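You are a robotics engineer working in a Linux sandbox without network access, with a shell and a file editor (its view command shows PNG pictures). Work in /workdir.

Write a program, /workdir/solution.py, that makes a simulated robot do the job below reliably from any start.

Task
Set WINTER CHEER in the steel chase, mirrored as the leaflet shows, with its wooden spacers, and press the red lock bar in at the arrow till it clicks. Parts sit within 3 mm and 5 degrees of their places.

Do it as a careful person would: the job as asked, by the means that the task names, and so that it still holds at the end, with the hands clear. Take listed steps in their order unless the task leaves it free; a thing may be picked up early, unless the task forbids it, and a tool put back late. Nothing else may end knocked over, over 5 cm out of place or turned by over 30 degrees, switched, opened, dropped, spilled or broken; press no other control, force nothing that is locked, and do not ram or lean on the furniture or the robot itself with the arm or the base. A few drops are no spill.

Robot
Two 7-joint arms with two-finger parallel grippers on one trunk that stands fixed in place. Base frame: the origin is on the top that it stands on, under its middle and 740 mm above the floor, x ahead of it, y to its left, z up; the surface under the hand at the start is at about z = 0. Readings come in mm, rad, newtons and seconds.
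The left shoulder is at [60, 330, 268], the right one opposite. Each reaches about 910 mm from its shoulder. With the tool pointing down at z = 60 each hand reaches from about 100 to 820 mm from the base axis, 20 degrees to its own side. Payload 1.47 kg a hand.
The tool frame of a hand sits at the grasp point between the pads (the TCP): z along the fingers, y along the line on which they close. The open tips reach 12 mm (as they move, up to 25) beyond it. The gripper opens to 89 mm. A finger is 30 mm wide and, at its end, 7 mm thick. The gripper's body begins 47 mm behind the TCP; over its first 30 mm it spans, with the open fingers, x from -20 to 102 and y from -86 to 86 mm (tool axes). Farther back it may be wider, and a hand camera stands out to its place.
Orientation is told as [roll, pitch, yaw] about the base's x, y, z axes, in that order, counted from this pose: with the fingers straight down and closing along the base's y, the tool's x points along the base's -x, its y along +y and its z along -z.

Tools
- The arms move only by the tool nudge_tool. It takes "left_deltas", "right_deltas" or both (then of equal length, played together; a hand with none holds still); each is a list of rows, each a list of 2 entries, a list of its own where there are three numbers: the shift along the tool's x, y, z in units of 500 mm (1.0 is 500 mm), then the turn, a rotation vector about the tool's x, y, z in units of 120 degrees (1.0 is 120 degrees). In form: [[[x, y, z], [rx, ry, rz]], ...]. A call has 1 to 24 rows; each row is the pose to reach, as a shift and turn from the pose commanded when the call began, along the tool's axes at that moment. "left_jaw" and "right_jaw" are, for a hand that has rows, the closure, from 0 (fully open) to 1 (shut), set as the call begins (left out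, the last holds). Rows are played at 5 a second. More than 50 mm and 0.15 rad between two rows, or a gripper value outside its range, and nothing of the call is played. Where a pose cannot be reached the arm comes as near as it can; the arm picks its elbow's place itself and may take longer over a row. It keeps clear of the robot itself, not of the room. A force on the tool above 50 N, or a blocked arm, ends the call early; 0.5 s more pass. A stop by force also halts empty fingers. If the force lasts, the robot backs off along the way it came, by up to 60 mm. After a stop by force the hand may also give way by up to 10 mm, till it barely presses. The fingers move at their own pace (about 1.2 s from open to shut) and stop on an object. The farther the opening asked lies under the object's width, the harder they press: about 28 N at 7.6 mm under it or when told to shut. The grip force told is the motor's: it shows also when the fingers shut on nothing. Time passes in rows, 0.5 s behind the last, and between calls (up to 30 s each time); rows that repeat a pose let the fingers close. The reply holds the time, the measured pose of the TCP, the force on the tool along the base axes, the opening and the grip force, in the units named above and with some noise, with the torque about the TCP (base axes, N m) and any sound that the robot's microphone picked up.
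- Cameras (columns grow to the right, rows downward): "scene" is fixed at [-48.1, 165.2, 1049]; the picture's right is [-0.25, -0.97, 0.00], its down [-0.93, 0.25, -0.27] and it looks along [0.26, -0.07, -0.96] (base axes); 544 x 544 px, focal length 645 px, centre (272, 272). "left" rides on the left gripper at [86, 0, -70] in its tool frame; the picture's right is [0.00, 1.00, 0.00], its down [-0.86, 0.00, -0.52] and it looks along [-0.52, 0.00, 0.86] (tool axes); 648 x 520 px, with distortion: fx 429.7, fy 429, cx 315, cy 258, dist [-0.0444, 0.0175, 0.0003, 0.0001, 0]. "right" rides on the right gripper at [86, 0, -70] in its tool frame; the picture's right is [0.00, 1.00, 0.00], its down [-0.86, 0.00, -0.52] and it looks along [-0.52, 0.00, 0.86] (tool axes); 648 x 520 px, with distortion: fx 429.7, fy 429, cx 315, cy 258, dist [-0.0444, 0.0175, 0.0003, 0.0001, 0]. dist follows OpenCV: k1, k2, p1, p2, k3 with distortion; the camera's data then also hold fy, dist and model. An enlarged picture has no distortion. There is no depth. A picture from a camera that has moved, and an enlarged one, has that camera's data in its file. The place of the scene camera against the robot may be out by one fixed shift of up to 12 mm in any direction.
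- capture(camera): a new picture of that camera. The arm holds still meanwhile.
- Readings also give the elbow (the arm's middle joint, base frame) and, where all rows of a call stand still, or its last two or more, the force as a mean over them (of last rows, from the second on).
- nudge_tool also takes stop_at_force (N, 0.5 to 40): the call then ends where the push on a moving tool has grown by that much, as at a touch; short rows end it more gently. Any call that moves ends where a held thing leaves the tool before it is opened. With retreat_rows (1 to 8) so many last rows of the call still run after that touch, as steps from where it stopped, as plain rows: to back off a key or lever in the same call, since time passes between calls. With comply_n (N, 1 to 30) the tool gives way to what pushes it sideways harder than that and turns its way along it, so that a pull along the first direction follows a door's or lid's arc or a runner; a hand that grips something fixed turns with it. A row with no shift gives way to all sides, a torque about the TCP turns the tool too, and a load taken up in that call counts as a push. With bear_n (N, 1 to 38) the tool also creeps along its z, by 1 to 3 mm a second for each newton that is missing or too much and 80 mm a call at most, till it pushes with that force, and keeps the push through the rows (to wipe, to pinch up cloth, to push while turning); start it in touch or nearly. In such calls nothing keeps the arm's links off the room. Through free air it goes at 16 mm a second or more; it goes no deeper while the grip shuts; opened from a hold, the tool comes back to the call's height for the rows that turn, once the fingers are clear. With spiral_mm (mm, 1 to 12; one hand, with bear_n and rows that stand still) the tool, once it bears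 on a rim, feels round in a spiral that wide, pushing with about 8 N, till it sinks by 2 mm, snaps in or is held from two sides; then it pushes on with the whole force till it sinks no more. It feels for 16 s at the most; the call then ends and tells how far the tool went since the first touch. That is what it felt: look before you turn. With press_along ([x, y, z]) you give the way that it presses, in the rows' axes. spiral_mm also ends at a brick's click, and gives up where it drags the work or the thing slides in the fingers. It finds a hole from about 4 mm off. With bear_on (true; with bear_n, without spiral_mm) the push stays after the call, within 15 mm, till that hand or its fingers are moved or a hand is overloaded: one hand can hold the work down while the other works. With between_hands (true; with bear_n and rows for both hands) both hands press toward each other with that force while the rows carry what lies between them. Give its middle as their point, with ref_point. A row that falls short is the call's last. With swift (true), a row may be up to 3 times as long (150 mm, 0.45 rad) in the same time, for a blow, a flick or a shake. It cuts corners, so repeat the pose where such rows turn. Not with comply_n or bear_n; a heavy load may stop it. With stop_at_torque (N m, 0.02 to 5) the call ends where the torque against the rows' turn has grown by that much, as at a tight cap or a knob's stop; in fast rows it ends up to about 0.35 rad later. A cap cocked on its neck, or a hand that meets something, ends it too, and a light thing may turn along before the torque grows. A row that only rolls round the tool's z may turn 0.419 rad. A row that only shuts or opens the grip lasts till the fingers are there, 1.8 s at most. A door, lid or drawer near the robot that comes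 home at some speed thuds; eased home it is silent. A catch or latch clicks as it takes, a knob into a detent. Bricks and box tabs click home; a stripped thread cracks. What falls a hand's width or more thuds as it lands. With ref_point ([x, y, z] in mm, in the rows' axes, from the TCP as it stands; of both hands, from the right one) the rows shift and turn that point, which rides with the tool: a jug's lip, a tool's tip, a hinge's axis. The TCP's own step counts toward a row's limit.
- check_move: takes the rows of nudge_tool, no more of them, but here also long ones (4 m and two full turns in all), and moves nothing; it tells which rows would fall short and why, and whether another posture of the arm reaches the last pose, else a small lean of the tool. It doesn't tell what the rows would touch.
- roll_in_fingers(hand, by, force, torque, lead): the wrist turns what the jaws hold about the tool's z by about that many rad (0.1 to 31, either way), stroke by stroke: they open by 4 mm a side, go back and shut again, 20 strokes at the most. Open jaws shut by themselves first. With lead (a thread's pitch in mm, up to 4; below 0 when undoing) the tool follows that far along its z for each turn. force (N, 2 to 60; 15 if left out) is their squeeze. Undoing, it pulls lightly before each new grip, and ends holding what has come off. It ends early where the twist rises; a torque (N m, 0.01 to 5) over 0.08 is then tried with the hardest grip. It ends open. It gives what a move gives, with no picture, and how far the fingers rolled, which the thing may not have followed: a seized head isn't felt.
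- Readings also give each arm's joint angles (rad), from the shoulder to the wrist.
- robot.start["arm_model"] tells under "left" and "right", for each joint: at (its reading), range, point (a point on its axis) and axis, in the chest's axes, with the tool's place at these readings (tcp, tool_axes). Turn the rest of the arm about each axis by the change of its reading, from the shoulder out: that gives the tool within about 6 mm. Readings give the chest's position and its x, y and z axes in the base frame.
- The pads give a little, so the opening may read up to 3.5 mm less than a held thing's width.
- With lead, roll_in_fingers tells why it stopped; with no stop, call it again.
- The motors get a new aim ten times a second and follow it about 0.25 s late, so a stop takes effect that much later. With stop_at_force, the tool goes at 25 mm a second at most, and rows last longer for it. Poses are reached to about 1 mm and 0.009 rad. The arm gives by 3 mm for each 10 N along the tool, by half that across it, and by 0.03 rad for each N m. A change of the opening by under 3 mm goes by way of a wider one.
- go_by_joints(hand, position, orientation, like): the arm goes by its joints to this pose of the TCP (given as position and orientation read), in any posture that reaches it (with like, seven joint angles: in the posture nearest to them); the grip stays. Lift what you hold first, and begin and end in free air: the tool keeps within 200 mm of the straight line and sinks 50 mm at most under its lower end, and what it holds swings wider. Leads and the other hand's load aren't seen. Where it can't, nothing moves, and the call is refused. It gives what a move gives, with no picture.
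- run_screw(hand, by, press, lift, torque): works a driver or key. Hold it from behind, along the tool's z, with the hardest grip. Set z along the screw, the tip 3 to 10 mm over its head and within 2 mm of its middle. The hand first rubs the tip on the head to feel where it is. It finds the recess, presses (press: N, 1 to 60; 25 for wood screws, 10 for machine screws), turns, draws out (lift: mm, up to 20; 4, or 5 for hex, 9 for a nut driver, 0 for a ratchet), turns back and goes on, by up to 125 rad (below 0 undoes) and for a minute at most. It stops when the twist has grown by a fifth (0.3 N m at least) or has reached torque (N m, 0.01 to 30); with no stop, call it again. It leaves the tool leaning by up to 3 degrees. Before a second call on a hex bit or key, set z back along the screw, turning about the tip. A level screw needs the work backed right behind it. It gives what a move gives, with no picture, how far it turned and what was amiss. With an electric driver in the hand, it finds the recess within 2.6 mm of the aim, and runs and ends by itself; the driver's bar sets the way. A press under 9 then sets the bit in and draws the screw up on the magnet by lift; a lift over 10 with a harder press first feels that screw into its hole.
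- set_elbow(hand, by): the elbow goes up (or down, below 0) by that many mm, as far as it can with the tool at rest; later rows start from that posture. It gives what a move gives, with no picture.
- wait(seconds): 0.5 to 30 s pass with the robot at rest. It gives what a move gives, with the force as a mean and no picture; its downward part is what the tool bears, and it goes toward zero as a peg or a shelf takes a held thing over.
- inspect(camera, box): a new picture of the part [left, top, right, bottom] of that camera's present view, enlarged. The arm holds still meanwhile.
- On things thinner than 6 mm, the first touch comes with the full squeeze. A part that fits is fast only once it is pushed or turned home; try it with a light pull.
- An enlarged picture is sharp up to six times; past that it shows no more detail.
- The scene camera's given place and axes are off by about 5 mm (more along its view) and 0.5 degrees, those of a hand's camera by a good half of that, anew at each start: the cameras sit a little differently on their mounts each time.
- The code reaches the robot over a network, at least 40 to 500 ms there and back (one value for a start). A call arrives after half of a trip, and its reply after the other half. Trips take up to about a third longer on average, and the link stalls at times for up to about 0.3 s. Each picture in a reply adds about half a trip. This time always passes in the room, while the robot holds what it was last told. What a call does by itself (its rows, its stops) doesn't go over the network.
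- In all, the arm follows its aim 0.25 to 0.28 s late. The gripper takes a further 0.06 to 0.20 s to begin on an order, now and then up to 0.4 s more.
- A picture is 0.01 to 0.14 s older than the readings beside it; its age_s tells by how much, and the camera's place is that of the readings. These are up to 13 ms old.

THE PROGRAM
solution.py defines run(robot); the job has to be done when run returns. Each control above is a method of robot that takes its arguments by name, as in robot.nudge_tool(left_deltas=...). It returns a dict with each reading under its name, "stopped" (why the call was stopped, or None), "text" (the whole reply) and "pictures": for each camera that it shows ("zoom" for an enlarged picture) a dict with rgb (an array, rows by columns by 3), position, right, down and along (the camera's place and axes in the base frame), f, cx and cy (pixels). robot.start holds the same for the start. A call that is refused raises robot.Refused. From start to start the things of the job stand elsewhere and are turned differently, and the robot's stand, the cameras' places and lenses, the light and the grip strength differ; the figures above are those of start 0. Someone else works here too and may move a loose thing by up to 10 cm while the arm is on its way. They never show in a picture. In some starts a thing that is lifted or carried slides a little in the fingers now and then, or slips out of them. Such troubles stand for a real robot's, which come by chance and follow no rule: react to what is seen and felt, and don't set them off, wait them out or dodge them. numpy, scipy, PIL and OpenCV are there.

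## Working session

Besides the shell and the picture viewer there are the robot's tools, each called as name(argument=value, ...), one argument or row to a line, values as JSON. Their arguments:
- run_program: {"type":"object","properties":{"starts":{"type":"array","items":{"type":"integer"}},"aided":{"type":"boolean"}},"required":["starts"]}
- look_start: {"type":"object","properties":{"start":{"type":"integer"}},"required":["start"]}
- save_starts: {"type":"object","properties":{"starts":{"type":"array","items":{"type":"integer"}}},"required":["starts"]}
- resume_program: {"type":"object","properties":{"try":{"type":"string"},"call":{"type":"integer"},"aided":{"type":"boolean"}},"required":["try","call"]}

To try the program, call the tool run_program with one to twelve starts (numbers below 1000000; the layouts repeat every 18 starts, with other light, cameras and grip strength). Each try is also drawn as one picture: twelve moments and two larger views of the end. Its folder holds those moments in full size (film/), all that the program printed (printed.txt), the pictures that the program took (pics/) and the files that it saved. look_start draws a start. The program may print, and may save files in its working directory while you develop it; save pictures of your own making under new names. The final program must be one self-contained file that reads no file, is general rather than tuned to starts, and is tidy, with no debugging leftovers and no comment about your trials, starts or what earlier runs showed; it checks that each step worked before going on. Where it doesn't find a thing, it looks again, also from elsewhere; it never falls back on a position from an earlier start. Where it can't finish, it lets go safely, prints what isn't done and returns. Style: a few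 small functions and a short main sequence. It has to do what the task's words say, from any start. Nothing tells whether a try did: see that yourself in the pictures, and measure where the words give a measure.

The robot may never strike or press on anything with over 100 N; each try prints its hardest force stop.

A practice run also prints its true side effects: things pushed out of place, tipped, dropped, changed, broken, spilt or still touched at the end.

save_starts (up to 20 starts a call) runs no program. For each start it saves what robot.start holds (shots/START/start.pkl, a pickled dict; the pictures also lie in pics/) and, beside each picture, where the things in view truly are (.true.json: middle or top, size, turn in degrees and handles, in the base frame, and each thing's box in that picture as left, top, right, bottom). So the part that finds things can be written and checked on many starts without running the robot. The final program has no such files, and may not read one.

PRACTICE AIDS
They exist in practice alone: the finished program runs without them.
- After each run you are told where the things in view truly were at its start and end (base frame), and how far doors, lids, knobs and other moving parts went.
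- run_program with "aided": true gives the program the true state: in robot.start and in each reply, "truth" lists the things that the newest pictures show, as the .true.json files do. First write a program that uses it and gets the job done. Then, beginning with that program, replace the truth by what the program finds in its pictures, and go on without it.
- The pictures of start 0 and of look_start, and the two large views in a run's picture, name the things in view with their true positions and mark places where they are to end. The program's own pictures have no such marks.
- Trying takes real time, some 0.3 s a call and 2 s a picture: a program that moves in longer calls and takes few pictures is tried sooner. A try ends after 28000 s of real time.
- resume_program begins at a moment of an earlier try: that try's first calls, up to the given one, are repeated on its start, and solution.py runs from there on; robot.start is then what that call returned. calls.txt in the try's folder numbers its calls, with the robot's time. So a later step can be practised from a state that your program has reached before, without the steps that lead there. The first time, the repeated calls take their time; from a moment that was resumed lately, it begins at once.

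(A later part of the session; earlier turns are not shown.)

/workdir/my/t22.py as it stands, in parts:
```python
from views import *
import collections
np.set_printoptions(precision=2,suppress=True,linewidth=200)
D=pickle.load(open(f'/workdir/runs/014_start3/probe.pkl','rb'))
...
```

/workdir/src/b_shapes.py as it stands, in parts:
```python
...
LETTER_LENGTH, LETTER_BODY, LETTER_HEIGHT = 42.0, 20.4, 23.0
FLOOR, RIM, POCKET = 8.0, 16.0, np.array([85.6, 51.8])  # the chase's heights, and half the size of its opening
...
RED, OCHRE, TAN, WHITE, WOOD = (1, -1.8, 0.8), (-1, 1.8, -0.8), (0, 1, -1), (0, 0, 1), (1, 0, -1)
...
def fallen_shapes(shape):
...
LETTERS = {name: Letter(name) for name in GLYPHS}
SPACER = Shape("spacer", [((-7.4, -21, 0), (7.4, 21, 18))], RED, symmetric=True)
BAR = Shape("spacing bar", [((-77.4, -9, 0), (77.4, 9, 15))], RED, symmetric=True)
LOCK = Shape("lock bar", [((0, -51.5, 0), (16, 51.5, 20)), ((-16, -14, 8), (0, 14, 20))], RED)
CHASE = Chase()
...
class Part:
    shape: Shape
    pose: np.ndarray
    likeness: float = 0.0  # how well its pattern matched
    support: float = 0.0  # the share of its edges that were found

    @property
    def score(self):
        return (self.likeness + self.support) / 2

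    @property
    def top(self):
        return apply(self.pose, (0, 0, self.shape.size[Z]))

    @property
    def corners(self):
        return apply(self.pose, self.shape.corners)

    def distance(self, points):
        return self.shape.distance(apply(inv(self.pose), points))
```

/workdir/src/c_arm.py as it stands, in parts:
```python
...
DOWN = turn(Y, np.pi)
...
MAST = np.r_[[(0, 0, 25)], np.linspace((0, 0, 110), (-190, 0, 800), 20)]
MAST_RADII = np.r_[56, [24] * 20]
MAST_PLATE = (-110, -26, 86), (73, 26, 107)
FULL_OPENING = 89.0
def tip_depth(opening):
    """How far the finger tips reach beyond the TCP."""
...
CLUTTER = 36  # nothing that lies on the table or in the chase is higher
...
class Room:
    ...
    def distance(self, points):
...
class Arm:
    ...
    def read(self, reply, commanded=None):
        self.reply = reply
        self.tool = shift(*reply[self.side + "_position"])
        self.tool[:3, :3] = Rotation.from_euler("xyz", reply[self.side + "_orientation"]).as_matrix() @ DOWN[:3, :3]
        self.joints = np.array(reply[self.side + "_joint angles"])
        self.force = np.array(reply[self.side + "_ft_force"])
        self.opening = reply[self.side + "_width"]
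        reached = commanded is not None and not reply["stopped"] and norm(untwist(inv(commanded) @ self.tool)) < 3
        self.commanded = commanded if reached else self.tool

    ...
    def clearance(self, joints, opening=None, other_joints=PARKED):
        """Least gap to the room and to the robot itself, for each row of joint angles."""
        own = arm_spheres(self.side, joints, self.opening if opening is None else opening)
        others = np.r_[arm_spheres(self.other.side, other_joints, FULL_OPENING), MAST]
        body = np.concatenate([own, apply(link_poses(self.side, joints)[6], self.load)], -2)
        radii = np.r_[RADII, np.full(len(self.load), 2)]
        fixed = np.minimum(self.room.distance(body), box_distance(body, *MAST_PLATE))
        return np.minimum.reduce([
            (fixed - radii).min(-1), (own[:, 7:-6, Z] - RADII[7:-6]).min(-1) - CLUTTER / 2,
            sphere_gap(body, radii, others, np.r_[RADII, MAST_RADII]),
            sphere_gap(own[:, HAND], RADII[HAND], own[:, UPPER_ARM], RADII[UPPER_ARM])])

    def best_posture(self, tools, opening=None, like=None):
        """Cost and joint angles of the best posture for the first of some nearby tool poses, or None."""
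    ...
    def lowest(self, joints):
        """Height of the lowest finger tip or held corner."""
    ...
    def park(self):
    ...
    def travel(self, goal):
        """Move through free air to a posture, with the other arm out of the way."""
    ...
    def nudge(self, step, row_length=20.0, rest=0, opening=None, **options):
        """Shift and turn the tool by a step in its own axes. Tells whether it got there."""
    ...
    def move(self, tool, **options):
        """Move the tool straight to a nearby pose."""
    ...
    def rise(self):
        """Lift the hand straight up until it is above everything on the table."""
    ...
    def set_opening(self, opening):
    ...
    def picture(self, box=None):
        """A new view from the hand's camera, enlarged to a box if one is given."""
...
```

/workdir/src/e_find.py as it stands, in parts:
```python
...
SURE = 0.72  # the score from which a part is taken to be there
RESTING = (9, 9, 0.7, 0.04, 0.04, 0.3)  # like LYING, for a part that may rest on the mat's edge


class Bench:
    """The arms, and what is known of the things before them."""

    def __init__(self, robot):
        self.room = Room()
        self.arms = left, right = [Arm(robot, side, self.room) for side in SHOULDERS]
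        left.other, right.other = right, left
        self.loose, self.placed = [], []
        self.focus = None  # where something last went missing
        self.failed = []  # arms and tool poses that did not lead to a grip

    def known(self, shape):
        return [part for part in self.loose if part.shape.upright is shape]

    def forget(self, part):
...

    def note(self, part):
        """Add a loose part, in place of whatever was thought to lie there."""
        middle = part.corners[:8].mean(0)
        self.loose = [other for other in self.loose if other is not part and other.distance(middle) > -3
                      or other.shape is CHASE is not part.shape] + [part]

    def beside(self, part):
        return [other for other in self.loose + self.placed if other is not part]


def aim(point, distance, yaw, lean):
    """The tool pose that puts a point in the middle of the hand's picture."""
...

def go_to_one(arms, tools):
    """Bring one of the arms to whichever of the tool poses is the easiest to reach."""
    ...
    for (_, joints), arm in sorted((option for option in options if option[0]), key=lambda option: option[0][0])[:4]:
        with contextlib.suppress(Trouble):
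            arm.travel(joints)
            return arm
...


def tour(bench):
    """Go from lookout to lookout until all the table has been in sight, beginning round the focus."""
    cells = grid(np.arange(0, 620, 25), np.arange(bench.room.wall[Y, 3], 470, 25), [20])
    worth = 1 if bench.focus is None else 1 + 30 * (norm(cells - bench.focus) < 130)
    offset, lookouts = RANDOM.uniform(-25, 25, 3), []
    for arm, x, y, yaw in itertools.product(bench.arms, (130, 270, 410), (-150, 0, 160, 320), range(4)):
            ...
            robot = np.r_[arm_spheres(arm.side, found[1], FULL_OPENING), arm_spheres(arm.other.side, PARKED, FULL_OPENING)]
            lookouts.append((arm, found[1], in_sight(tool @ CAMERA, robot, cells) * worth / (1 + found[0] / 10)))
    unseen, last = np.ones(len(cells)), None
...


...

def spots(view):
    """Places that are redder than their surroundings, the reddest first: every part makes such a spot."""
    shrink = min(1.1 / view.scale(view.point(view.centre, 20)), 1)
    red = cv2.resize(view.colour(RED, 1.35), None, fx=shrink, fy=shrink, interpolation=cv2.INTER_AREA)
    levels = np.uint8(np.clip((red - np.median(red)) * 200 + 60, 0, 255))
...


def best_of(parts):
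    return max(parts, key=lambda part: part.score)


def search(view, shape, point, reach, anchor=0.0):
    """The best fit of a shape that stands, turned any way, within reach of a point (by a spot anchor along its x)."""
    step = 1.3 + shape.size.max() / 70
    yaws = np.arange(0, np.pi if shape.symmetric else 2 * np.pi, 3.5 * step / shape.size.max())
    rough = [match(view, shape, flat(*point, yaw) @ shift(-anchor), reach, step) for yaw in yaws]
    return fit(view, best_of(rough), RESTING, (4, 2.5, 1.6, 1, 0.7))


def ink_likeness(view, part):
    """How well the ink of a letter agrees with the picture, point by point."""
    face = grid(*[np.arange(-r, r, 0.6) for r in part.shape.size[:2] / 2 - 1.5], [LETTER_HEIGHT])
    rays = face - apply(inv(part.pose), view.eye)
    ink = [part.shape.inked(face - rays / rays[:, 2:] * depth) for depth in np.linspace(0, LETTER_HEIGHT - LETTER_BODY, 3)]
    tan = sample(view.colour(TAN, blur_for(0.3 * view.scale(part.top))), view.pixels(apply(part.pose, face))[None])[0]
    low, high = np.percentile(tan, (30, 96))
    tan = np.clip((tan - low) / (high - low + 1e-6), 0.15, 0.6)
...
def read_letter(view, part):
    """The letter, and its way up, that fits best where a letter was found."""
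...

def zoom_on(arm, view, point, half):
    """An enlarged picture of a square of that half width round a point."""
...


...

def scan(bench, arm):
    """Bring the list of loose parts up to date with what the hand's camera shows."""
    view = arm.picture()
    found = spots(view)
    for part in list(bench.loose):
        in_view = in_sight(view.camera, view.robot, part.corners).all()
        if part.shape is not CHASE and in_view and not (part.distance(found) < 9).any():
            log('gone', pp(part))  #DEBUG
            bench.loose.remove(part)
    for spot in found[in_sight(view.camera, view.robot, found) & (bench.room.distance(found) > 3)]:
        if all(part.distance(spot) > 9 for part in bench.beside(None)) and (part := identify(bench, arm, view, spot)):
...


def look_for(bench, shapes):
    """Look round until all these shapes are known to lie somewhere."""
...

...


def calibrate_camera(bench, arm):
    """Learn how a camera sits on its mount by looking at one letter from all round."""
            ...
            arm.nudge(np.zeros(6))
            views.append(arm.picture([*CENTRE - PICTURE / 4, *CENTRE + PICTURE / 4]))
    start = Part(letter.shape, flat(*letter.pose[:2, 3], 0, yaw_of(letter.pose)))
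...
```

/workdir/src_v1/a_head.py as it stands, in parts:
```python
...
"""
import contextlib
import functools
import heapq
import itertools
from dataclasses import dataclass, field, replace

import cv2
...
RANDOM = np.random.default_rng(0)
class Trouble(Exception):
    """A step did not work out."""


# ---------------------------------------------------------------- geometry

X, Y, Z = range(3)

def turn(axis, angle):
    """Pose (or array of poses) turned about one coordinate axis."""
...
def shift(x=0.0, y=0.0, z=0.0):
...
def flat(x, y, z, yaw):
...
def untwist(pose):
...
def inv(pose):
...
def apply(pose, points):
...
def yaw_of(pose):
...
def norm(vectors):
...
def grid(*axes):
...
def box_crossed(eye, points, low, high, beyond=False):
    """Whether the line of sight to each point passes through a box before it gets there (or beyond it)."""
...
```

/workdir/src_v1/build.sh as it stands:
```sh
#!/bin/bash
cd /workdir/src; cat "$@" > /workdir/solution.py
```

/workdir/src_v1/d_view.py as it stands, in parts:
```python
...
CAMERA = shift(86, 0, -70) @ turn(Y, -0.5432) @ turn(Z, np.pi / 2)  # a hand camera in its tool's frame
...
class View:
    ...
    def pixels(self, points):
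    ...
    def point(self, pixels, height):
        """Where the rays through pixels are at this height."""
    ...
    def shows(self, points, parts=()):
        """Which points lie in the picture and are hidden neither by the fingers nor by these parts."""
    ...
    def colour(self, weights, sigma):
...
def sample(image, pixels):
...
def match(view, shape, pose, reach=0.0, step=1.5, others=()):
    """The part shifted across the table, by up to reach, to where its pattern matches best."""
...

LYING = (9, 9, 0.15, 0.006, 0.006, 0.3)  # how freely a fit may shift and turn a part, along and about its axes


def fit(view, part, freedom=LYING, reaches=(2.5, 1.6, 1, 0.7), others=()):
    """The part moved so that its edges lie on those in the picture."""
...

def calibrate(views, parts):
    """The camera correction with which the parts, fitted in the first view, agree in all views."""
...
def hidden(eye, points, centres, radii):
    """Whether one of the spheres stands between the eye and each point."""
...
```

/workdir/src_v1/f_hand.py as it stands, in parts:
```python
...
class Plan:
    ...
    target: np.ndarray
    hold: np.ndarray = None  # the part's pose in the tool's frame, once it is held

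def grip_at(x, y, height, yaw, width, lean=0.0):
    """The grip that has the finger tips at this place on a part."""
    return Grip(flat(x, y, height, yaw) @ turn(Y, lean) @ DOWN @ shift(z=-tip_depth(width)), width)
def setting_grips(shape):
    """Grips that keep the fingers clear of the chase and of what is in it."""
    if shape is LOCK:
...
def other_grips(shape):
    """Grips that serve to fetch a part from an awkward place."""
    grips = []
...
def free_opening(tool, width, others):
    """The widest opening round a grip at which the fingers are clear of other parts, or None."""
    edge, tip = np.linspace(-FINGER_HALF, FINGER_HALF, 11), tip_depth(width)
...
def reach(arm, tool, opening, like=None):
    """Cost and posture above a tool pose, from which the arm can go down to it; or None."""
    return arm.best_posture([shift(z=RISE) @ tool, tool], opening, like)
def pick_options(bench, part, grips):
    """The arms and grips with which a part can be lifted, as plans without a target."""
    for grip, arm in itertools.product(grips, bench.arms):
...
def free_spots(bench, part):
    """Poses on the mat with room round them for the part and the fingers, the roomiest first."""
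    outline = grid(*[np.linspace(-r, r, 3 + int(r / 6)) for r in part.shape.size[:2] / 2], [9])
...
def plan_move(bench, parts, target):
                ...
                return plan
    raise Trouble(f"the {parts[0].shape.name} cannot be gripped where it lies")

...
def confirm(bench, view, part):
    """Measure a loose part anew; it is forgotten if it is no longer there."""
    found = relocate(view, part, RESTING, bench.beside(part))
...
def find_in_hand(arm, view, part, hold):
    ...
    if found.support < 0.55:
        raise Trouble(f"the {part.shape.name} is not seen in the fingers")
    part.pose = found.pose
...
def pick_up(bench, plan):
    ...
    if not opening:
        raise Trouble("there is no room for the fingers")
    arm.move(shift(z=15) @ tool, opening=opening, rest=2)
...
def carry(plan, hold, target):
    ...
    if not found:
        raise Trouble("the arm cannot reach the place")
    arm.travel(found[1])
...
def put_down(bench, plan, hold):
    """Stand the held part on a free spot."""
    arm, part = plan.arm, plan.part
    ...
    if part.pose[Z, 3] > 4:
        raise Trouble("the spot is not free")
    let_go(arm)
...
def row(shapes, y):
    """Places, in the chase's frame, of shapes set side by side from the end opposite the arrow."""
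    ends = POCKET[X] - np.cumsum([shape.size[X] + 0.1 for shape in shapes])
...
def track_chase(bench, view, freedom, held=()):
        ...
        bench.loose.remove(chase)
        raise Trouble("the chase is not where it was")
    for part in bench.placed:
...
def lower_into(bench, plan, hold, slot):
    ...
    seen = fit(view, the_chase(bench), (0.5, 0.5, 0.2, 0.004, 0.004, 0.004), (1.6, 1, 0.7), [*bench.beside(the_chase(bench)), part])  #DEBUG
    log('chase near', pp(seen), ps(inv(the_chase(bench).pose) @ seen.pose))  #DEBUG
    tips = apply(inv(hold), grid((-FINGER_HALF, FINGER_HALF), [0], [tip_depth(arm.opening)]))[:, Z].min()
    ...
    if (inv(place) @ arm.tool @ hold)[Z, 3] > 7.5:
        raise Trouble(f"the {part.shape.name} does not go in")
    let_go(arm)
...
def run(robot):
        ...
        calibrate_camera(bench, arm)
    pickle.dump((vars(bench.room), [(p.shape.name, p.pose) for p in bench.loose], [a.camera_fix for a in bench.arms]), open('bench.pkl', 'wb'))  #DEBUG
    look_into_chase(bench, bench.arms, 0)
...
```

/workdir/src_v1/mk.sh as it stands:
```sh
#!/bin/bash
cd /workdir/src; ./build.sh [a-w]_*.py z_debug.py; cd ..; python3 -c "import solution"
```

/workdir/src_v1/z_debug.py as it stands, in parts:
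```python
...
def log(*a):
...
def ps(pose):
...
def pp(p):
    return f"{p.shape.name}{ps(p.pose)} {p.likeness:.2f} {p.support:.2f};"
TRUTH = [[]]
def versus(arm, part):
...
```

```bash
cd /workdir/src; rm f_hand.py; cat > f_plan.py <<'EOF'
# ---------------------------------------------------------------- choosing grips and places

RISE = 42  # how far above its place a part is carried
FINGER_HALF = 15
OVER_BAR = 16.2  # finger tips this high on a part in the chase clear the spacing bar


@dataclass
class Grip:
    pose: np.ndarray  # of the tool, in the part's frame
    width: float
    cost: float


@dataclass
class Plan:
    cost: float
    part: Part
    arm: Arm
    grip: Grip
    joints: np.ndarray  # the posture above the part
    target: np.ndarray = None
    hold: np.ndarray = None  # the part's pose in the tool's frame, once it is held


def grip_at(x, y, height, yaw, width, lean=0.0):
    """The grip that has the finger tips at this place on a part."""
    pose = flat(x, y, height, yaw) @ turn(Y, lean) @ DOWN @ shift(z=-tip_depth(width))
    return Grip(pose, width, 2 * abs(lean) + np.hypot(x, y) / 15 + max(height - 13, 0))


def setting_grips(shape):
    """Grips that keep the fingers clear of the chase and of what is in it."""
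    if isinstance(shape, Fallen):
        return []
    if shape is LOCK:
        x, heights, width = -FINGER_HALF - 1.5, [10], 28
    elif shape is BAR:
        x, heights, width = 0, [5, 10], shape.size[Y]
    else:
        x, width = min(shape.size[X] / 2 - FINGER_HALF - 2.2, 0), LETTER_LENGTH
        heights = [11.5 if shape is SPACER else 13, OVER_BAR]
    return [grip_at(x, 0, height, yaw, width) for height in heights for yaw in (0, np.pi)]


def other_grips(shape):
    """Grips that serve to fetch a part from an awkward place."""
    size, centre, grips = np.ptp(shape.boxes[0], axis=0), shape.boxes[0].mean(0), []
    for quarter, offset, lean in itertools.product(range(4), (0, -0.33, 0.33), (0, -0.35, 0.35, 0.7)):
        along, across = (Y, X) if quarter % 2 else (X, Y)
        x, y, _ = centre + offset * size[along] * np.eye(3)[along]
        if size[across] < 50 and (offset or shape.upright is not LOCK):
            height = max(size[Z] / 2 - 1, 2.5 + FINGER_HALF * np.sin(abs(lean)))
            grips.append(grip_at(x, y, height, quarter * np.pi / 2, size[across], lean))
    return setting_grips(shape) + grips


def finger_points(width, opening):
    """Points, in the tool's frame, that fill the room the fingers take as they open from a width."""
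    levels = [(0, 7), (8, 13), (16, 13), (30, 16), (46, 26), (75, 60 - opening / 6)]
    finger = np.concatenate([grid(np.linspace(-FINGER_HALF, FINGER_HALF, 11), np.linspace(width / 2 + 2, opening / 2 + thickness, 6),
                                  [tip_depth(width) - up]) for up, thickness in levels])
    return np.r_[finger, finger * (1, -1, 1)]


def free_opening(tool, width, others):
    """The widest opening round a grip at which the fingers are clear of other parts, or None."""
    others = [part for part in others if part.distance(tool[:3, 3]) < 110]
    for opening in width + np.array([16, 12, 9, 6, 4]):
        points = apply(tool, finger_points(width, opening))
        if all(part.distance(points).min() > 0.7 for part in others):
            return opening
    return None


def reach(arm, tool, opening, like=None):
    """Cost and posture above a tool pose, from which the arm can go down to it; or None."""
    return arm.best_posture([shift(z=RISE) @ tool, tool], opening, like)


def view_is_free(tool, part):
    """Whether the camera of a hand that comes down to this pose sees the part past the mast."""
    eyes = [(shift(z=height) @ tool @ CAMERA)[:3, 3] for height in (RISE, RISE / 2)]
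    return all((box_crossed(eye, part.corners, *MAST_PLATE) | hidden(eye, part.corners, MAST, MAST_RADII)).mean() < 0.2 for eye in eyes)


def pick_options(bench, part, grips):
    """The arms and grips with which a part can be lifted, as plans without a target."""
    for grip in grips:
        tool = part.pose @ grip.pose
        opening = view_is_free(tool, part) and free_opening(tool, grip.width, bench.beside(part))
        for arm in bench.arms if opening else ():
            failures = sum(arm is other and norm(untwist(inv(tool) @ pose) * (1, 1, 1, 40, 40, 40)) < 8 for other, pose in bench.failed)
            if failures < 2 and (found := reach(arm, tool, opening)):
                yield Plan(found[0] + grip.cost + 6 / (opening - grip.width) + 3 * failures, part, arm, grip, found[1])


def with_target(bench, plan, target):
    """The plan that goes on to put the part at the target, or None if the arm cannot."""
    found = reach(plan.arm, target @ plan.grip.pose, plan.grip.width + 8)
    return found and replace(plan, cost=plan.cost + found[0], target=target)


def with_spot(bench, plan, spot):
    """The plan that goes on to let the part go on a spot, a fallen one rolled past its tipping point; or None."""
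    shape, grip = plan.part.shape, plan.grip
    rolled = turn(Y, -shape.roll)
    foot = apply(rolled, shape.corners)[:, Z].min()
    fingers = apply(rolled @ grip.pose, finger_points(grip.width, grip.width + 8))[:, Z].min() - 1.5
    target, fall = spot @ shift(z=-min(foot, fingers)) @ rolled, max(foot - fingers, 0)
    if fall > 6 or free_opening(target @ grip.pose, grip.width, bench.beside(plan.part)) != grip.width + 16:
        return None
    return with_target(bench, replace(plan, cost=plan.cost + fall), target)


def cheapest(plans):
    return min(filter(None, plans), key=lambda plan: plan.cost, default=None)


def free_spots(bench, part):
    """Poses on the mat with room round them for the part and the fingers, the roomiest first."""
    outline = grid(*[np.linspace(-r, r, 3 + int(r / 6)) for r in part.shape.size[:2] / 2], [9])
    poses = np.array([bench.room.mat @ flat(x, y, 0, yaw) for x, y, yaw in
                      grid(range(-110, 111, 22), range(-286, 287, 22), np.arange(4) * np.pi / 2)])
    points = apply(poses, outline)
    room = np.min([other.distance(points).min(1) for other in bench.beside(part)], 0)
    room[bench.room.ground(points).min(1) < 0] = 0
    order = np.argsort(norm(poses[:, :2, 3] - (300, 0)) / 15 - np.minimum(room, 45) + RANDOM.uniform(0, 3, len(room)))
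    return poses[order[room[order] > 24]]


def plan_direct(bench, parts, target):
    """The best way to bring one of the parts to the target in one go, or None."""
    return cheapest(with_target(bench, plan, target) for part in parts for plan in pick_options(bench, part, setting_grips(part.shape)))


def plan_aside(bench, parts, target):
    """A way to bring one of the parts to a free spot from which it can go on to the target."""
    for part in parts:
        options = sorted(pick_options(bench, part, other_grips(part.shape)), key=lambda plan: plan.cost)[:40 if part.shape.roll else 8]
        onward = [(arm, grip) for arm in bench.arms for grip in setting_grips(part.shape.upright)[:2]
                  if reach(arm, target @ grip.pose, grip.width + 8)]
        for spot in free_spots(bench, part)[:60] if options else ():
            if any(reach(arm, spot @ grip.pose, FULL_OPENING) for arm, grip in onward):
                if plan := cheapest(with_spot(bench, option, spot) for option in options):
                    return plan
    bench.forget(parts[0])
    raise Trouble(f"the {parts[0].shape.name} cannot be gripped where it lies")


EOF
cat > g_hand.py <<'EOF'
# ---------------------------------------------------------------- picking up and putting down

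TOUCH = 6  # newtons that end a careful move


def confirm(bench, view, part):
    """Measure a loose part anew; it is forgotten if it is no longer there."""
    others = bench.beside(part)
    found = level_out(bench, view, read(bench, view, relocate(view, part, others)), others)
    if found.shape.symmetric and found.pose[:3, X] @ part.pose[:3, X] < 0:
        found.pose = found.pose @ turn(Z, np.pi)
    log('confirm', pp(found), versus(None, found))  #DEBUG
    if found.score < SURE - 0.05:
        bench.forget(part)
        raise Trouble(f"the {part.shape.name} is not where it was seen")
    same = found.shape is part.shape and found.pose[:3, X] @ part.pose[:3, X] > 0.9
    part.shape, part.pose = found.shape, found.pose
    bench.note(part)
    if not same:
        raise Trouble(f"the {part.shape.name} was taken for something else")


def is_held(plan):
    return -4 < plan.arm.opening - plan.grip.width < 3 and plan.arm.squeeze > 8


def find_in_hand(plan):
    """Measure how the part sits in the fingers. Gives the view."""
    arm, part = plan.arm, plan.part
    view = arm.picture()
    found = relocate(view, Part(part.shape, view.tool @ plan.hold))
    log('in hand', pp(found), 'change', ps(inv(view.tool @ plan.hold) @ found.pose))  #DEBUG
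    if not is_held(plan) or found.score < 0.6:
        raise Trouble(f"the {part.shape.name} is not seen in the fingers")
    part.pose, plan.hold = found.pose, inv(view.tool) @ found.pose
    arm.load = apply(plan.hold, part.shape.corners)
    return view


def pick_up(bench, plan):
    """Look at a part from close by, grip it and lift it."""
    arm, part, grip = plan.arm, plan.part, plan.grip
    arm.set_opening(grip.width + 16)
    arm.travel(plan.joints)
    confirm(bench, scan(bench, arm), part)
    if not arm.move(shift(z=18) @ part.pose @ grip.pose, stop_at_force=TOUCH):
        raise Trouble("the hand does not get to the part")
    confirm(bench, arm.picture(), part)
    tool = part.pose @ grip.pose
    opening = free_opening(tool, grip.width, bench.beside(part))
    if not (opening and arm.move(shift(z=15) @ tool, opening=opening, rest=2) and arm.move(tool, row_length=3, stop_at_force=TOUCH)):
        raise Trouble("there is no room for the fingers")
    arm.set_opening(max(grip.width - 10, 0))
    if not is_held(plan):
        raise Trouble(f"the fingers missed the {part.shape.name}")
    bench.loose.remove(part)
    plan.hold = inv(arm.tool) @ part.pose
    arm.move(shift(z=RISE) @ tool, row_length=10)
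    find_in_hand(plan)
    arm.rise()


def carry(plan, target):
    """Bring the held part above a target. Gives a view from there."""
    found = reach(plan.arm, target @ inv(plan.hold), plan.grip.width + 8, like=plan.arm.joints)
    if not found:
        raise Trouble("the arm cannot reach the place")
    plan.arm.travel(found[1])
    return find_in_hand(plan)


def ease_to(plan, pose):
    """Move the held part slowly to a pose, stopping at a touch. Tells whether it got there."""
    return plan.arm.move(pose @ inv(plan.hold), row_length=3, stop_at_force=TOUCH)


def let_go(plan):
    arm = plan.arm
    arm.set_opening(max(arm.opening, plan.grip.width + 7))
    arm.load, plan.hold = np.zeros((0, 3)), None
    arm.move(arm.commanded @ shift(z=-20), row_length=7)
    arm.rise()


def put_down(bench, plan):
    """Stand the held part on a free spot."""
    part = plan.part
    scan(bench, plan.arm, carry(plan, plan.target), held=[part])
    if any(other.distance(apply(plan.target, part.shape.corners)).min() < 15 for other in bench.loose):
        raise Trouble("the spot is no longer free")
    ease_to(plan, shift(z=0.3) @ plan.target)
    find_in_hand(plan)
    if part.pose[Z, 3] > plan.target[Z, 3] + 4:
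        raise Trouble("the spot is not free")
    let_go(plan)
    bench.note(part)
    if part.shape.roll:
        bench.forget(part)


def put_away(bench, plan):
    """Rid the hand of its part on a free spot. Tells whether that worked."""
    ways = filter(None, (with_spot(bench, plan, spot) for spot in free_spots(bench, plan.part)[:200]))
    for way in itertools.islice(ways, 4):
        if is_held(plan):
            with contextlib.suppress(Trouble):
                plan.arm.rise()
                plan.target = way.target
                put_down(bench, plan)
                return True
    return False


def recover(bench, plan):
    """After a mishap, leave the hand empty and above the table."""
    arm = plan.arm
    if plan.hold is None:
        let_go(plan)
    elif not put_away(bench, plan):
        if is_held(plan):
            arm.move(shift(z=-arm.lowest(arm.joints)) @ arm.tool, row_length=3, stop_at_force=TOUCH)
        bench.dropped.add(plan.part.shape.upright)
        bench.focus = np.r_[(arm.tool @ plan.hold)[:2, 3], 20]
        let_go(plan)


EOF
cat > h_job.py <<'EOF'
# ---------------------------------------------------------------- setting the type

def row(shapes, y):
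    """Places, in the chase's frame, of shapes set side by side from the end opposite the arrow."""
    ends = POCKET[X] - np.cumsum([shape.size[X] + 0.1 for shape in shapes])
    return [Part(shape, shift(end + shape.size[X] / 2, y, FLOOR)) for shape, end in zip(shapes, ends)]


SLOTS = (row([BAR], 0) + row([LETTERS[name] for name in "WINTER"], 30.2)
         + row([SPACER, *(LETTERS[name] for name in "CHEER"), SPACER], -30.2)
         + [Part(LOCK, shift(0.3 - POCKET[X], 0, FLOOR))])
TRIES = 16  # for each slot


def the_chase(bench):
    look_for(bench, [CHASE])
    return bench.known(CHASE)[0]


def sits_in(part, chase, slot):
    """Whether a part is the right one for a slot and sits within the allowed distance and angle."""
    offset = inv(chase.pose @ slot.pose) @ part.pose
    error = untwist(offset @ turn(Z, np.pi) if part.shape.symmetric and offset[X, X] < 0 else offset)
    return part.shape is slot.shape and norm(error[:3]) < 2.7 and norm(error[3:]) < np.radians(4.5)


def measure_chase(bench, view):
    """Fit the chase anew; the parts that are set go with it."""
    chase = the_chase(bench)
    found = fit(view, chase, (9, 9, 3, 0.03, 0.03, 0.3), (6, 4, 2.5, 1.6, 1, 0.7), bench.beside(chase))
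    found = level_out(bench, view, found, bench.beside(chase))
    log('chase', pp(found), 'change', ps(inv(chase.pose) @ found.pose), versus(None, found))  #DEBUG
    if found.support < 0.55:
        bench.forget(chase)
        raise Trouble("the chase is not where it was")
    chase.pose = found.pose
    bench.placed = [Part(slot.shape, chase.pose @ slot.pose) for slot in SLOTS[:len(bench.placed)]]
    return chase


def check_slots(bench):
    """Look into the chase, from several sides if need be. Gives the numbers of the slots whose part is not right."""
    doubtful = set(range(len(bench.placed)))
    for yaws in (range(8), (0, 1, 7), (3, 4, 5), (1, 2, 3), (5, 6, 7)):
        chase = the_chase(bench)
        tools = [aim(chase.top, 240, yaw_of(chase.pose) + k * np.pi / 4, 0.3) @ shift(x=-35) for k in yaws]
        if not (arm := go_to_one(bench.arms, tools)):
            continue
        view = arm.picture()
        measure_chase(bench, view)
        for number in sorted(doubtful):
            part = bench.placed[number]
            found = best_of(fit(view, part, LYING, reaches, bench.beside(part)) for reaches in (NEAR, FAR))
            log('slot', found.shape.name, ps(inv(part.pose) @ found.pose), found.likeness, found.support, versus(arm, found))  #DEBUG
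            if sits_in(found, chase, SLOTS[number]) and max(found.score, found.support) > 0.65:
                part.pose = found.pose
                doubtful.remove(number)
        if not doubtful:
            break
    return sorted(doubtful)


def review_chase(bench):
    """Take back into the loose parts all that follows a slot which is not right."""
    if wrong := check_slots(bench):
        log('WRONG', wrong)  #DEBUG
        bench.dropped.update(SLOTS[number].shape for number in wrong)
        bench.loose += [part for number, part in enumerate(bench.placed) if number > wrong[0] and number not in wrong]
        bench.focus = bench.placed[wrong[0]].top
        del bench.placed[wrong[0]:]


def way_in(plan, slot):
    """Offsets from the slot by which the held part goes down beside its neighbours, and then close up to them."""
    if slot.shape is BAR:
        return [(-3, -0.4, 11), (-3, -0.4, 1)], (-0.4, -0.4)
    if slot.shape is LOCK:
        return [(-5, 0, 26), (-5, 0, 10), (0.6, 0, 10), (0.2, 0, 9), (0.2, 0, 2)], None
    outward = 4 * np.sign(slot.pose[Y, 3])
    tips = apply(inv(plan.hold), finger_points(plan.grip.width, plan.grip.width))[:, Z].min()
    return [(-6, outward, 26), (-6, outward, 11), (-4, 0, 10), (-4, 0, np.clip(OVER_BAR - tips, 0.7, 5))], (0.4, 0)


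def lower_into(bench, plan, slot):
    """Lower the held part into its slot and let it go."""
    part, chase, place = plan.part, the_chase(bench), plan.target
    view = carry(plan, place @ shift(*way_in(plan, slot)[0][0][:2], -FLOOR))
    seen = fit(view, chase, (0.5, 0.5, 0.2, 0.004, 0.004, 0.004), NEAR, [*bench.beside(chase), part])
    log('chase near', pp(seen), ps(inv(chase.pose) @ seen.pose))  #DEBUG
    if seen.support < 0.6:
        raise Trouble("the chase is not where it was")
    for _ in range(4):
        down, home = way_in(plan, slot)
        all(ease_to(plan, place @ shift(*offset)) for offset in down)
        find_in_hand(plan)
        height = (inv(place) @ part.pose)[Z, 3]
        log('at', ps(inv(place) @ part.pose))  #DEBUG
        if height < RIM - FLOOR - 1.5:
            if home:
                ease_to(plan, place @ shift(*home, way_in(plan, slot)[0][-1][Z]))
                log('at end', ps(inv(place) @ plan.arm.tool @ plan.hold))  #DEBUG
            let_go(plan)
            bench.placed.append(part)
            return
        plan.arm.move(shift(z=26 - height) @ plan.arm.tool, row_length=7)
        find_in_hand(plan)
    raise Trouble(f"the {part.shape.name} does not go in")


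def plan_next(bench, slot):
    """What to move for the slot's sake: a part that lies in its way, or the part that belongs there."""
    place = the_chase(bench).pose @ slot.pose
    low, high = slot.shape.boxes[0] + [(-5, 2, 2), (-2, -2, 12)]
    room = apply(place, grid(*[np.linspace(a, b, 2 + int((b - a) / 5)) for a, b in zip(low, high)]))
    in_way = [part for part in bench.loose if part.shape is not CHASE and part.distance(room).min() < 0]
    parts = sorted(in_way, key=lambda part: (part.shape is slot.shape, -part.top[Z])) or bench.known(slot.shape)
    direct = len(in_way) < 2 and plan_direct(bench, [part for part in parts if part.shape is slot.shape], place)
    return (direct, True) if direct else (plan_aside(bench, parts, place), False)


def advance(bench):
    """Make one move toward filling the next slot."""
    slot, chase = SLOTS[len(bench.placed)], the_chase(bench)
    if bench.focus is not None:
        with contextlib.suppress(Trouble):
            look_for(bench, [later.shape for later in SLOTS[len(bench.placed):]], rounds=1)
    look_for(bench, [slot.shape])
    for part in bench.loose:
        if sits_in(part, chase, slot):
            bench.loose.remove(part)
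            bench.placed.append(part)
            return
    plan, direct = plan_next(bench, slot)
    tool = plan.part.pose @ plan.grip.pose
    log('PLAN', pp(plan.part), plan.arm.side, ps(plan.grip.pose), plan.cost, 'direct' if direct else ps(plan.target))  #DEBUG
    try:
        pick_up(bench, plan)
        if direct:
            lower_into(bench, plan, slot)
        else:
            put_down(bench, plan)
    except Trouble as trouble:
        log('TROUBLE', trouble)  #DEBUG
        bench.failed.append((plan.arm, tool))
        recover(bench, plan)
        raise


def set_type(bench):
    """Fill the slots in their order, checking the chase before each move."""
    tries, reason = collections.Counter(), "it does not stay in its place"
    while (number := len(bench.placed)) < len(SLOTS):
        tries[number] += 1
        if tries[number] > TRIES:
            raise Trouble(reason)
        try:
            review_chase(bench)
            advance(bench)
        except Trouble as trouble:
            log('TROUBLE2', trouble)  #DEBUG
            reason = str(trouble)
            tries[number] += 4 * isinstance(trouble, NotFound)


def press_lock(bench):
    """Press the lock bar down with shut fingers until it clicks home."""
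    lock = the_chase(bench).pose @ SLOTS[-1].pose
    tools = [lock @ grip_at(7, 0, LOCK.size[Z] + RISE, yaw, 0).pose for yaw in (np.pi / 2, -np.pi / 2)]
    if not (arm := go_to_one(bench.arms, tools, opening=0)):
        raise Trouble("no arm reaches the lock bar")
    home, clicked = shift(z=-RISE) @ arm.commanded, False
    arm.move(shift(z=10) @ home, stop_at_force=TOUCH)
    for force in (5, 10, 20):
        arm.move(shift(z=-7) @ home, row_length=0.8, stop_at_force=force)
        clicked = re.search("heard:.*(snap|click)", arm.reply["text"])
        if clicked:
            break
    height = arm.tool[Z, 3] - home[Z, 3]
    log('pressed', bool(clicked), height)  #DEBUG
    arm.move(shift(z=RISE) @ home)
    if not clicked and height > 1.5:
        raise Trouble("the lock bar does not click home")


def survey(bench):
    """Find the room's limits and all the parts, and calibrate the hand cameras."""
    insist(measure_room, bench)
    with contextlib.suppress(Trouble):
        look_for(bench, [CHASE] + [slot.shape for slot in SLOTS], rounds=2)
    for arm in bench.arms:
        insist(calibrate_camera, bench, arm)


def final_check(bench):
    if wrong := check_slots(bench):
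        raise Trouble("not seen in place: " + ", ".join(SLOTS[number].shape.name for number in wrong))


def insist(step, *arguments):
    """Take a step, up to three times."""
    for _ in range(2):
        with contextlib.suppress(Trouble):
            return step(*arguments)
    return step(*arguments)


def run(robot):
    bench = Bench(robot)
    try:
        survey(bench)
        pickle.dump((vars(bench.room), [(p.shape.name, p.pose) for p in bench.loose], [a.camera_fix for a in bench.arms]), open('bench.pkl', 'wb'))  #DEBUG
        set_type(bench)
        insist(press_lock, bench)
        final_check(bench)
    except Trouble as trouble:
        left = ", ".join(slot.shape.name for slot in SLOTS[len(bench.placed):])
        print(f"Not done: {trouble}." + (f" Still to be set and locked: {left}." if left else ""))
    for arm in bench.arms:
        with contextlib.suppress(Trouble):
            arm.park()
EOF
python3 - <<'EOF'
def rep(a,b,n=1):
    global s
    assert s.count(a)>=1,a
    s=s.replace(a,b)
def cut(a,b,new):
    global s
    i=s.index(a); j=s.index(b,i); s=s[:i]+new+s[j:]
s=open('a_head.py').read()
rep('import contextlib','import collections\nimport contextlib')
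rep('import itertools\n','import itertools\nimport re\n')
rep('''    """A step did not work out."""
''','''    """A step did not work out."""


class NotFound(Trouble):
    """A part was not seen anywhere."""
''')
open('a_head.py','w').write(s)
s=open('c_arm.py').read()
rep('''        self.force = np.array(reply[self.side + "_ft_force"])
        self.opening = reply[self.side + "_width"]
''','''        self.force = np.array(reply[self.side + "_ft_force"])  #DEBUG
        self.opening, self.squeeze = reply[self.side + "_width"], reply[self.side + "_grip_force"]
''')
rep('- CLUTTER / 2,','- CLUTTER + 8,')
open('c_arm.py','w').write(s)

s=open('d_view.py').read()
rep('''LYING = (9, 9, 0.15, 0.006, 0.006, 0.3)  # how freely a fit may shift and turn a part, along and about its axes
''','''# How freely a fit may shift and turn a part, along and about its axes.
LYING, RESTING, FREE = (9, 9, 0.15, 0.006, 0.006, 0.3), (9, 9, 0.7, 0.04, 0.04, 0.3), (7, 7, 2, 0.1, 0.1, 0.2)
NEAR, FAR = (1.6, 1, 0.7), (4, 2.5, 1.6, 1, 0.7)  # how far from its edges a fit looks, round by round
''')
rep('''def calibrate(views, parts):''','''def best_of(parts):
    return max(parts, key=lambda part: part.score)


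def relocate(view, part, others=()):
    """The best fit of a part that may have shifted or tilted a little."""
    shifted = match(view, part.shape, part.pose, 9, others=others)
    found = best_of([fit(view, part, FREE, NEAR, others)] + [fit(view, start, FREE, FAR, others) for start in (part, shifted)])
    if found.support < 0.7:
        top = shift(z=part.shape.size[Z])
        tilts = [top @ turn(axis, angle) @ inv(top) for axis in (X, Y) for angle in (-0.45, -0.2, 0.2, 0.45)]
        starts = [match(view, part.shape, shifted.pose @ tilt, 5, others=others) for tilt in tilts]
        tilted = best_of(fit(view, start, FREE, FAR, others) for start in starts)
        if tilted.score > found.score + 0.03:
            return tilted
    return found


def calibrate(views, parts):''')
open('d_view.py','w').write(s)

s=open('e_find.py').read()
cut('RESTING = ','\n\nclass Bench','')
rep('''        self.failed = []''','''        self.dropped = set()  # shapes that may lie in any way
        self.failed = []''')
cut('def go_to_one','def tour','''def go_to_one(arms, tools, opening=FULL_OPENING):
    """Bring an arm to whichever of the tool poses is the easiest to reach. Gives that arm, or None."""
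    options = [(arm.best_posture([tool], opening, arm.joints), arm) for arm in arms for tool in tools]
    for (_, joints), arm in sorted((option for option in options if option[0]), key=lambda option: option[0][0])[:4]:
        with contextlib.suppress(Trouble):
            arm.travel(joints)
            arm.nudge(np.zeros(6), opening=opening)
            return arm
    return None


''')
rep('''    """Go from lookout to lookout until all the table has been in sight, beginning round the focus."""
''','''    """Go from lookout to lookout, first round the focus, until all the table has been in sight."""
    for yaw in (0, 2, -2) if bench.focus is not None else ():
        tools = [aim(bench.focus, distance, yaw + swing, 0.3) @ shift(x=-35) for distance in (250, 320) for swing in (-0.7, 0, 0.7)]
        if arm := go_to_one(bench.arms, tools):
            yield arm
''')
cut('    worth = 1 if','    offset, lookouts','')
rep(' * worth / ',' / ')
rep('''def spots(view):
    """Places that are redder than their surroundings, the reddest first: every part makes such a spot."""''','''def spots(view, colour=RED):
    """Places that have more of a colour than their surroundings, the clearest first. All upright parts are reddish."""''')
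rep('cv2.resize(view.colour(RED, 1.35)','cv2.resize(view.colour(colour, 1.35)')
cut('def best_of','def search','')
rep('RESTING, (4, 2.5, 1.6, 1, 0.7))','RESTING, FAR)')
rep('''def zoom_on(''','''def read(bench, view, part):
    """Tell a part from those that it may be taken for."""
    if isinstance(part.shape, Letter):
        return read_letter(view, part)
    if part.shape.upright not in bench.dropped or part.shape.colour != RED:
        return part
    below = part.pose @ shift(*part.shape.boxes[0].mean(0)[:2])
    rivals = [Part(shape, below @ turn(Z, k * np.pi / 2) @ shift(*-shape.boxes[0].mean(0)[:2])) for k in range(4)
              for shape in (part.shape.upright, *fallen_shapes(part.shape.upright))]
    return best_of([part] + [fit(view, rival, FREE, FAR) for rival in rivals])


def level_out(bench, view, part, others):
    """The part lying flat on the mat, on the table or in the chase, if that fits the picture about as well."""
    ground = bench.room.ground(part.corners)
    floors = [flat(*part.top[:2], height, yaw_of(part.pose)) for height in {*ground, FLOOR}]
    fits = [fit(view, Part(part.shape, pose), LYING, NEAR, others) for pose in floors if abs(pose[Z, 3] - part.pose[Z, 3]) < 3]
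    return best_of(fits) if fits and not np.ptp(ground) and best_of(fits).score > part.score - 0.04 else part


def zoom_on(''')
cut('def scan(','    found = spots','''def scan(bench, arm, view=None, held=()):
    """Bring the list of loose parts up to date with what the hand's camera shows."""
    view = view or arm.picture()
''')
rep('''        if part.shape is not CHASE and in_view and not (part.distance(found) < 9).any():''','''        plain = part.shape is not CHASE and part.shape.upright not in bench.dropped
        if plain and in_view and not (part.distance(found) < 9).any():''')
rep('''(bench.room.distance(found) > 3)]:''','''(bench.room.distance(found) > 3) & view.shows(found, held)]:''')
cut('def look_for','def calibrate_camera','''def face_ink(bench, part):
    """Look at a fallen letter from both sides, and turn its frame so that the ink is on its +x side."""
    def ochre_share(pose):
        tools = [aim(part.top, 170, yaw_of(pose) + np.pi + swing, lean) for swing in (-0.5, 0, 0.5) for lean in (-0.2, 0)]
        if not (arm := go_to_one(bench.arms, tools)):
            return 0.7
        view, (width, length, height) = arm.picture(), part.shape.size
        along, across = np.linspace(-0.4, 0.4, 15) * length, np.linspace(0.15, 0.85, 9)
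        side, top = [sample(view.colour(OCHRE, 0.9), view.pixels(apply(pose, points))[None]) for points in
                     (grid([width / 2], along, across * height), grid((across - 0.5) * width, along, [height]))]
        log('ink', np.percentile(side, (10, 50, 90)), np.percentile(top, (10, 50, 90)))  #DEBUG
        return (side > np.median(top) - 0.1).mean()

    part.pose = min((part.pose, part.pose @ turn(Z, np.pi)), key=ochre_share)


def find_dropped(bench, view, upright):
    """Search a view for a part that may lie on any face, on the table or on other things."""
    others, fits = bench.beside(None), []
    for shape in (upright, *fallen_shapes(upright)):
        found = spots(view, OCHRE if shape.colour == OCHRE else RED)
        for spot in found[view.shows(found) & (bench.room.distance(found) > 3)][:30]:
            under = [part for part in others if part.distance(spot) < 20]
            for height in {bench.room.ground(spot).item(), *[FLOOR + 11 * k for k in range(3) if under]}:
                x, y, _ = view.point(view.pixels(spot), height + shape.size[Z])
                fits.append(search(view, shape, (x, y, height), shape.size.max() / 2 - 6))
    fits = [part for part in fits if all(other.distance(part.middle) > 2 for other in others)]
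    fits = [read(bench, view, relocate(view, part)) for part in sorted(fits, key=lambda part: -part.score)[:8]]
    log('dropped?', *[pp(p) for p in sorted(fits, key=lambda part: -part.score)[:4]])  #DEBUG
    fits = [part for part in fits if part.shape.upright is upright and all(other.distance(part.middle) > 2 for other in others)]
    if fits and (part := best_of(fits)).score > SURE:
        if part.shape.colour == OCHRE:
            face_ink(bench, part)
        log('found dropped', pp(part), versus(None, part))  #DEBUG
        bench.note(part)


def look_for(bench, shapes, rounds=3):
    """Look round until all these shapes are known to lie somewhere."""
    def missing():
        return {shape for shape in shapes if len(bench.known(shape)) < shapes.count(shape)}

    for attempt in range(rounds):
        if attempt == 2 and missing():  # a letter may have been misread
            bench.loose = [part for part in bench.loose if not isinstance(part.shape, Letter)]
        lookouts = tour(bench)
        while missing() and (arm := next(lookouts, None)):
            view = scan(bench, arm)
            for shape in missing() & bench.dropped:
                find_dropped(bench, view, shape)
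    if missing():
        raise NotFound("not found: " + ", ".join(shape.name for shape in missing()))


''')
cut('        with contextlib.suppress(Trouble):\n            go_to_one([arm]','            views.append','''        if go_to_one([arm], [aim(letter.top, distance, quarter * np.pi / 2 + yaw, lean) for yaw in (-0.4, 0, 0.4)]):
''')
open('e_find.py','w').write(s)
s=open('h_job.py').read()
rep('''rounds=1)
''','''rounds=1)
        bench.focus = None
''')
open('h_job.py','w').write(s)
s=open('b_shapes.py').read()
rep('''    @property
    def corners''','''    @property
    def middle(self):
        return apply(self.pose, self.shape.boxes[0].mean(0))

    @property
    def corners''')
open('b_shapes.py','w').write(s)
s=open('e_find.py').read()
cut('        middle = part.corners','\n    def beside','''        kept = [other for other in self.loose if other.shape is CHASE or other.distance(part.middle) > -3]
        self.loose = [other for other in kept if other is not part] + [part]
''')
open('e_find.py','w').write(s)
s=open('z_debug.py').read()
rep('''return f"{p.shape.name}{ps''','''return f"{p.shape.name}{'*' + str(p.shape.size.round()) if p.shape.roll else ''}{ps''')
open('z_debug.py','w').write(s)
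EOF
./mk.sh; wc -l ../solution.py
```

```text
1580 ../solution.py
```

```bash
cd /workdir; ls; ls src; wc -l src/*.py solution.py; cat src/mk.sh
```

```text
my
pics
runs
shots
solution.py
src
src_v1
start0
a_head.py
b_shapes.py
build.sh
c_arm.py
d_view.py
e_find.py
f_plan.py
g_hand.py
h_job.py
mk.sh
x_find.py
x_probe.py
x_refuse.py
x_shapes.py
x_survey.py
z_debug.py
   108 src/a_head.py
   171 src/b_shapes.py
   272 src/c_arm.py
   215 src/d_view.py
   289 src/e_find.py
   150 src/f_plan.py
   126 src/g_hand.py
   221 src/h_job.py
     7 src/x_find.py
    32 src/x_probe.py
    33 src/x_refuse.py
    34 src/x_shapes.py
    33 src/x_survey.py
    28 src/z_debug.py
  1580 solution.py
  3299 total
#!/bin/bash
cd /workdir/src; ./build.sh [a-w]_*.py z_debug.py; cd ..; python3 -c "import solution"
```

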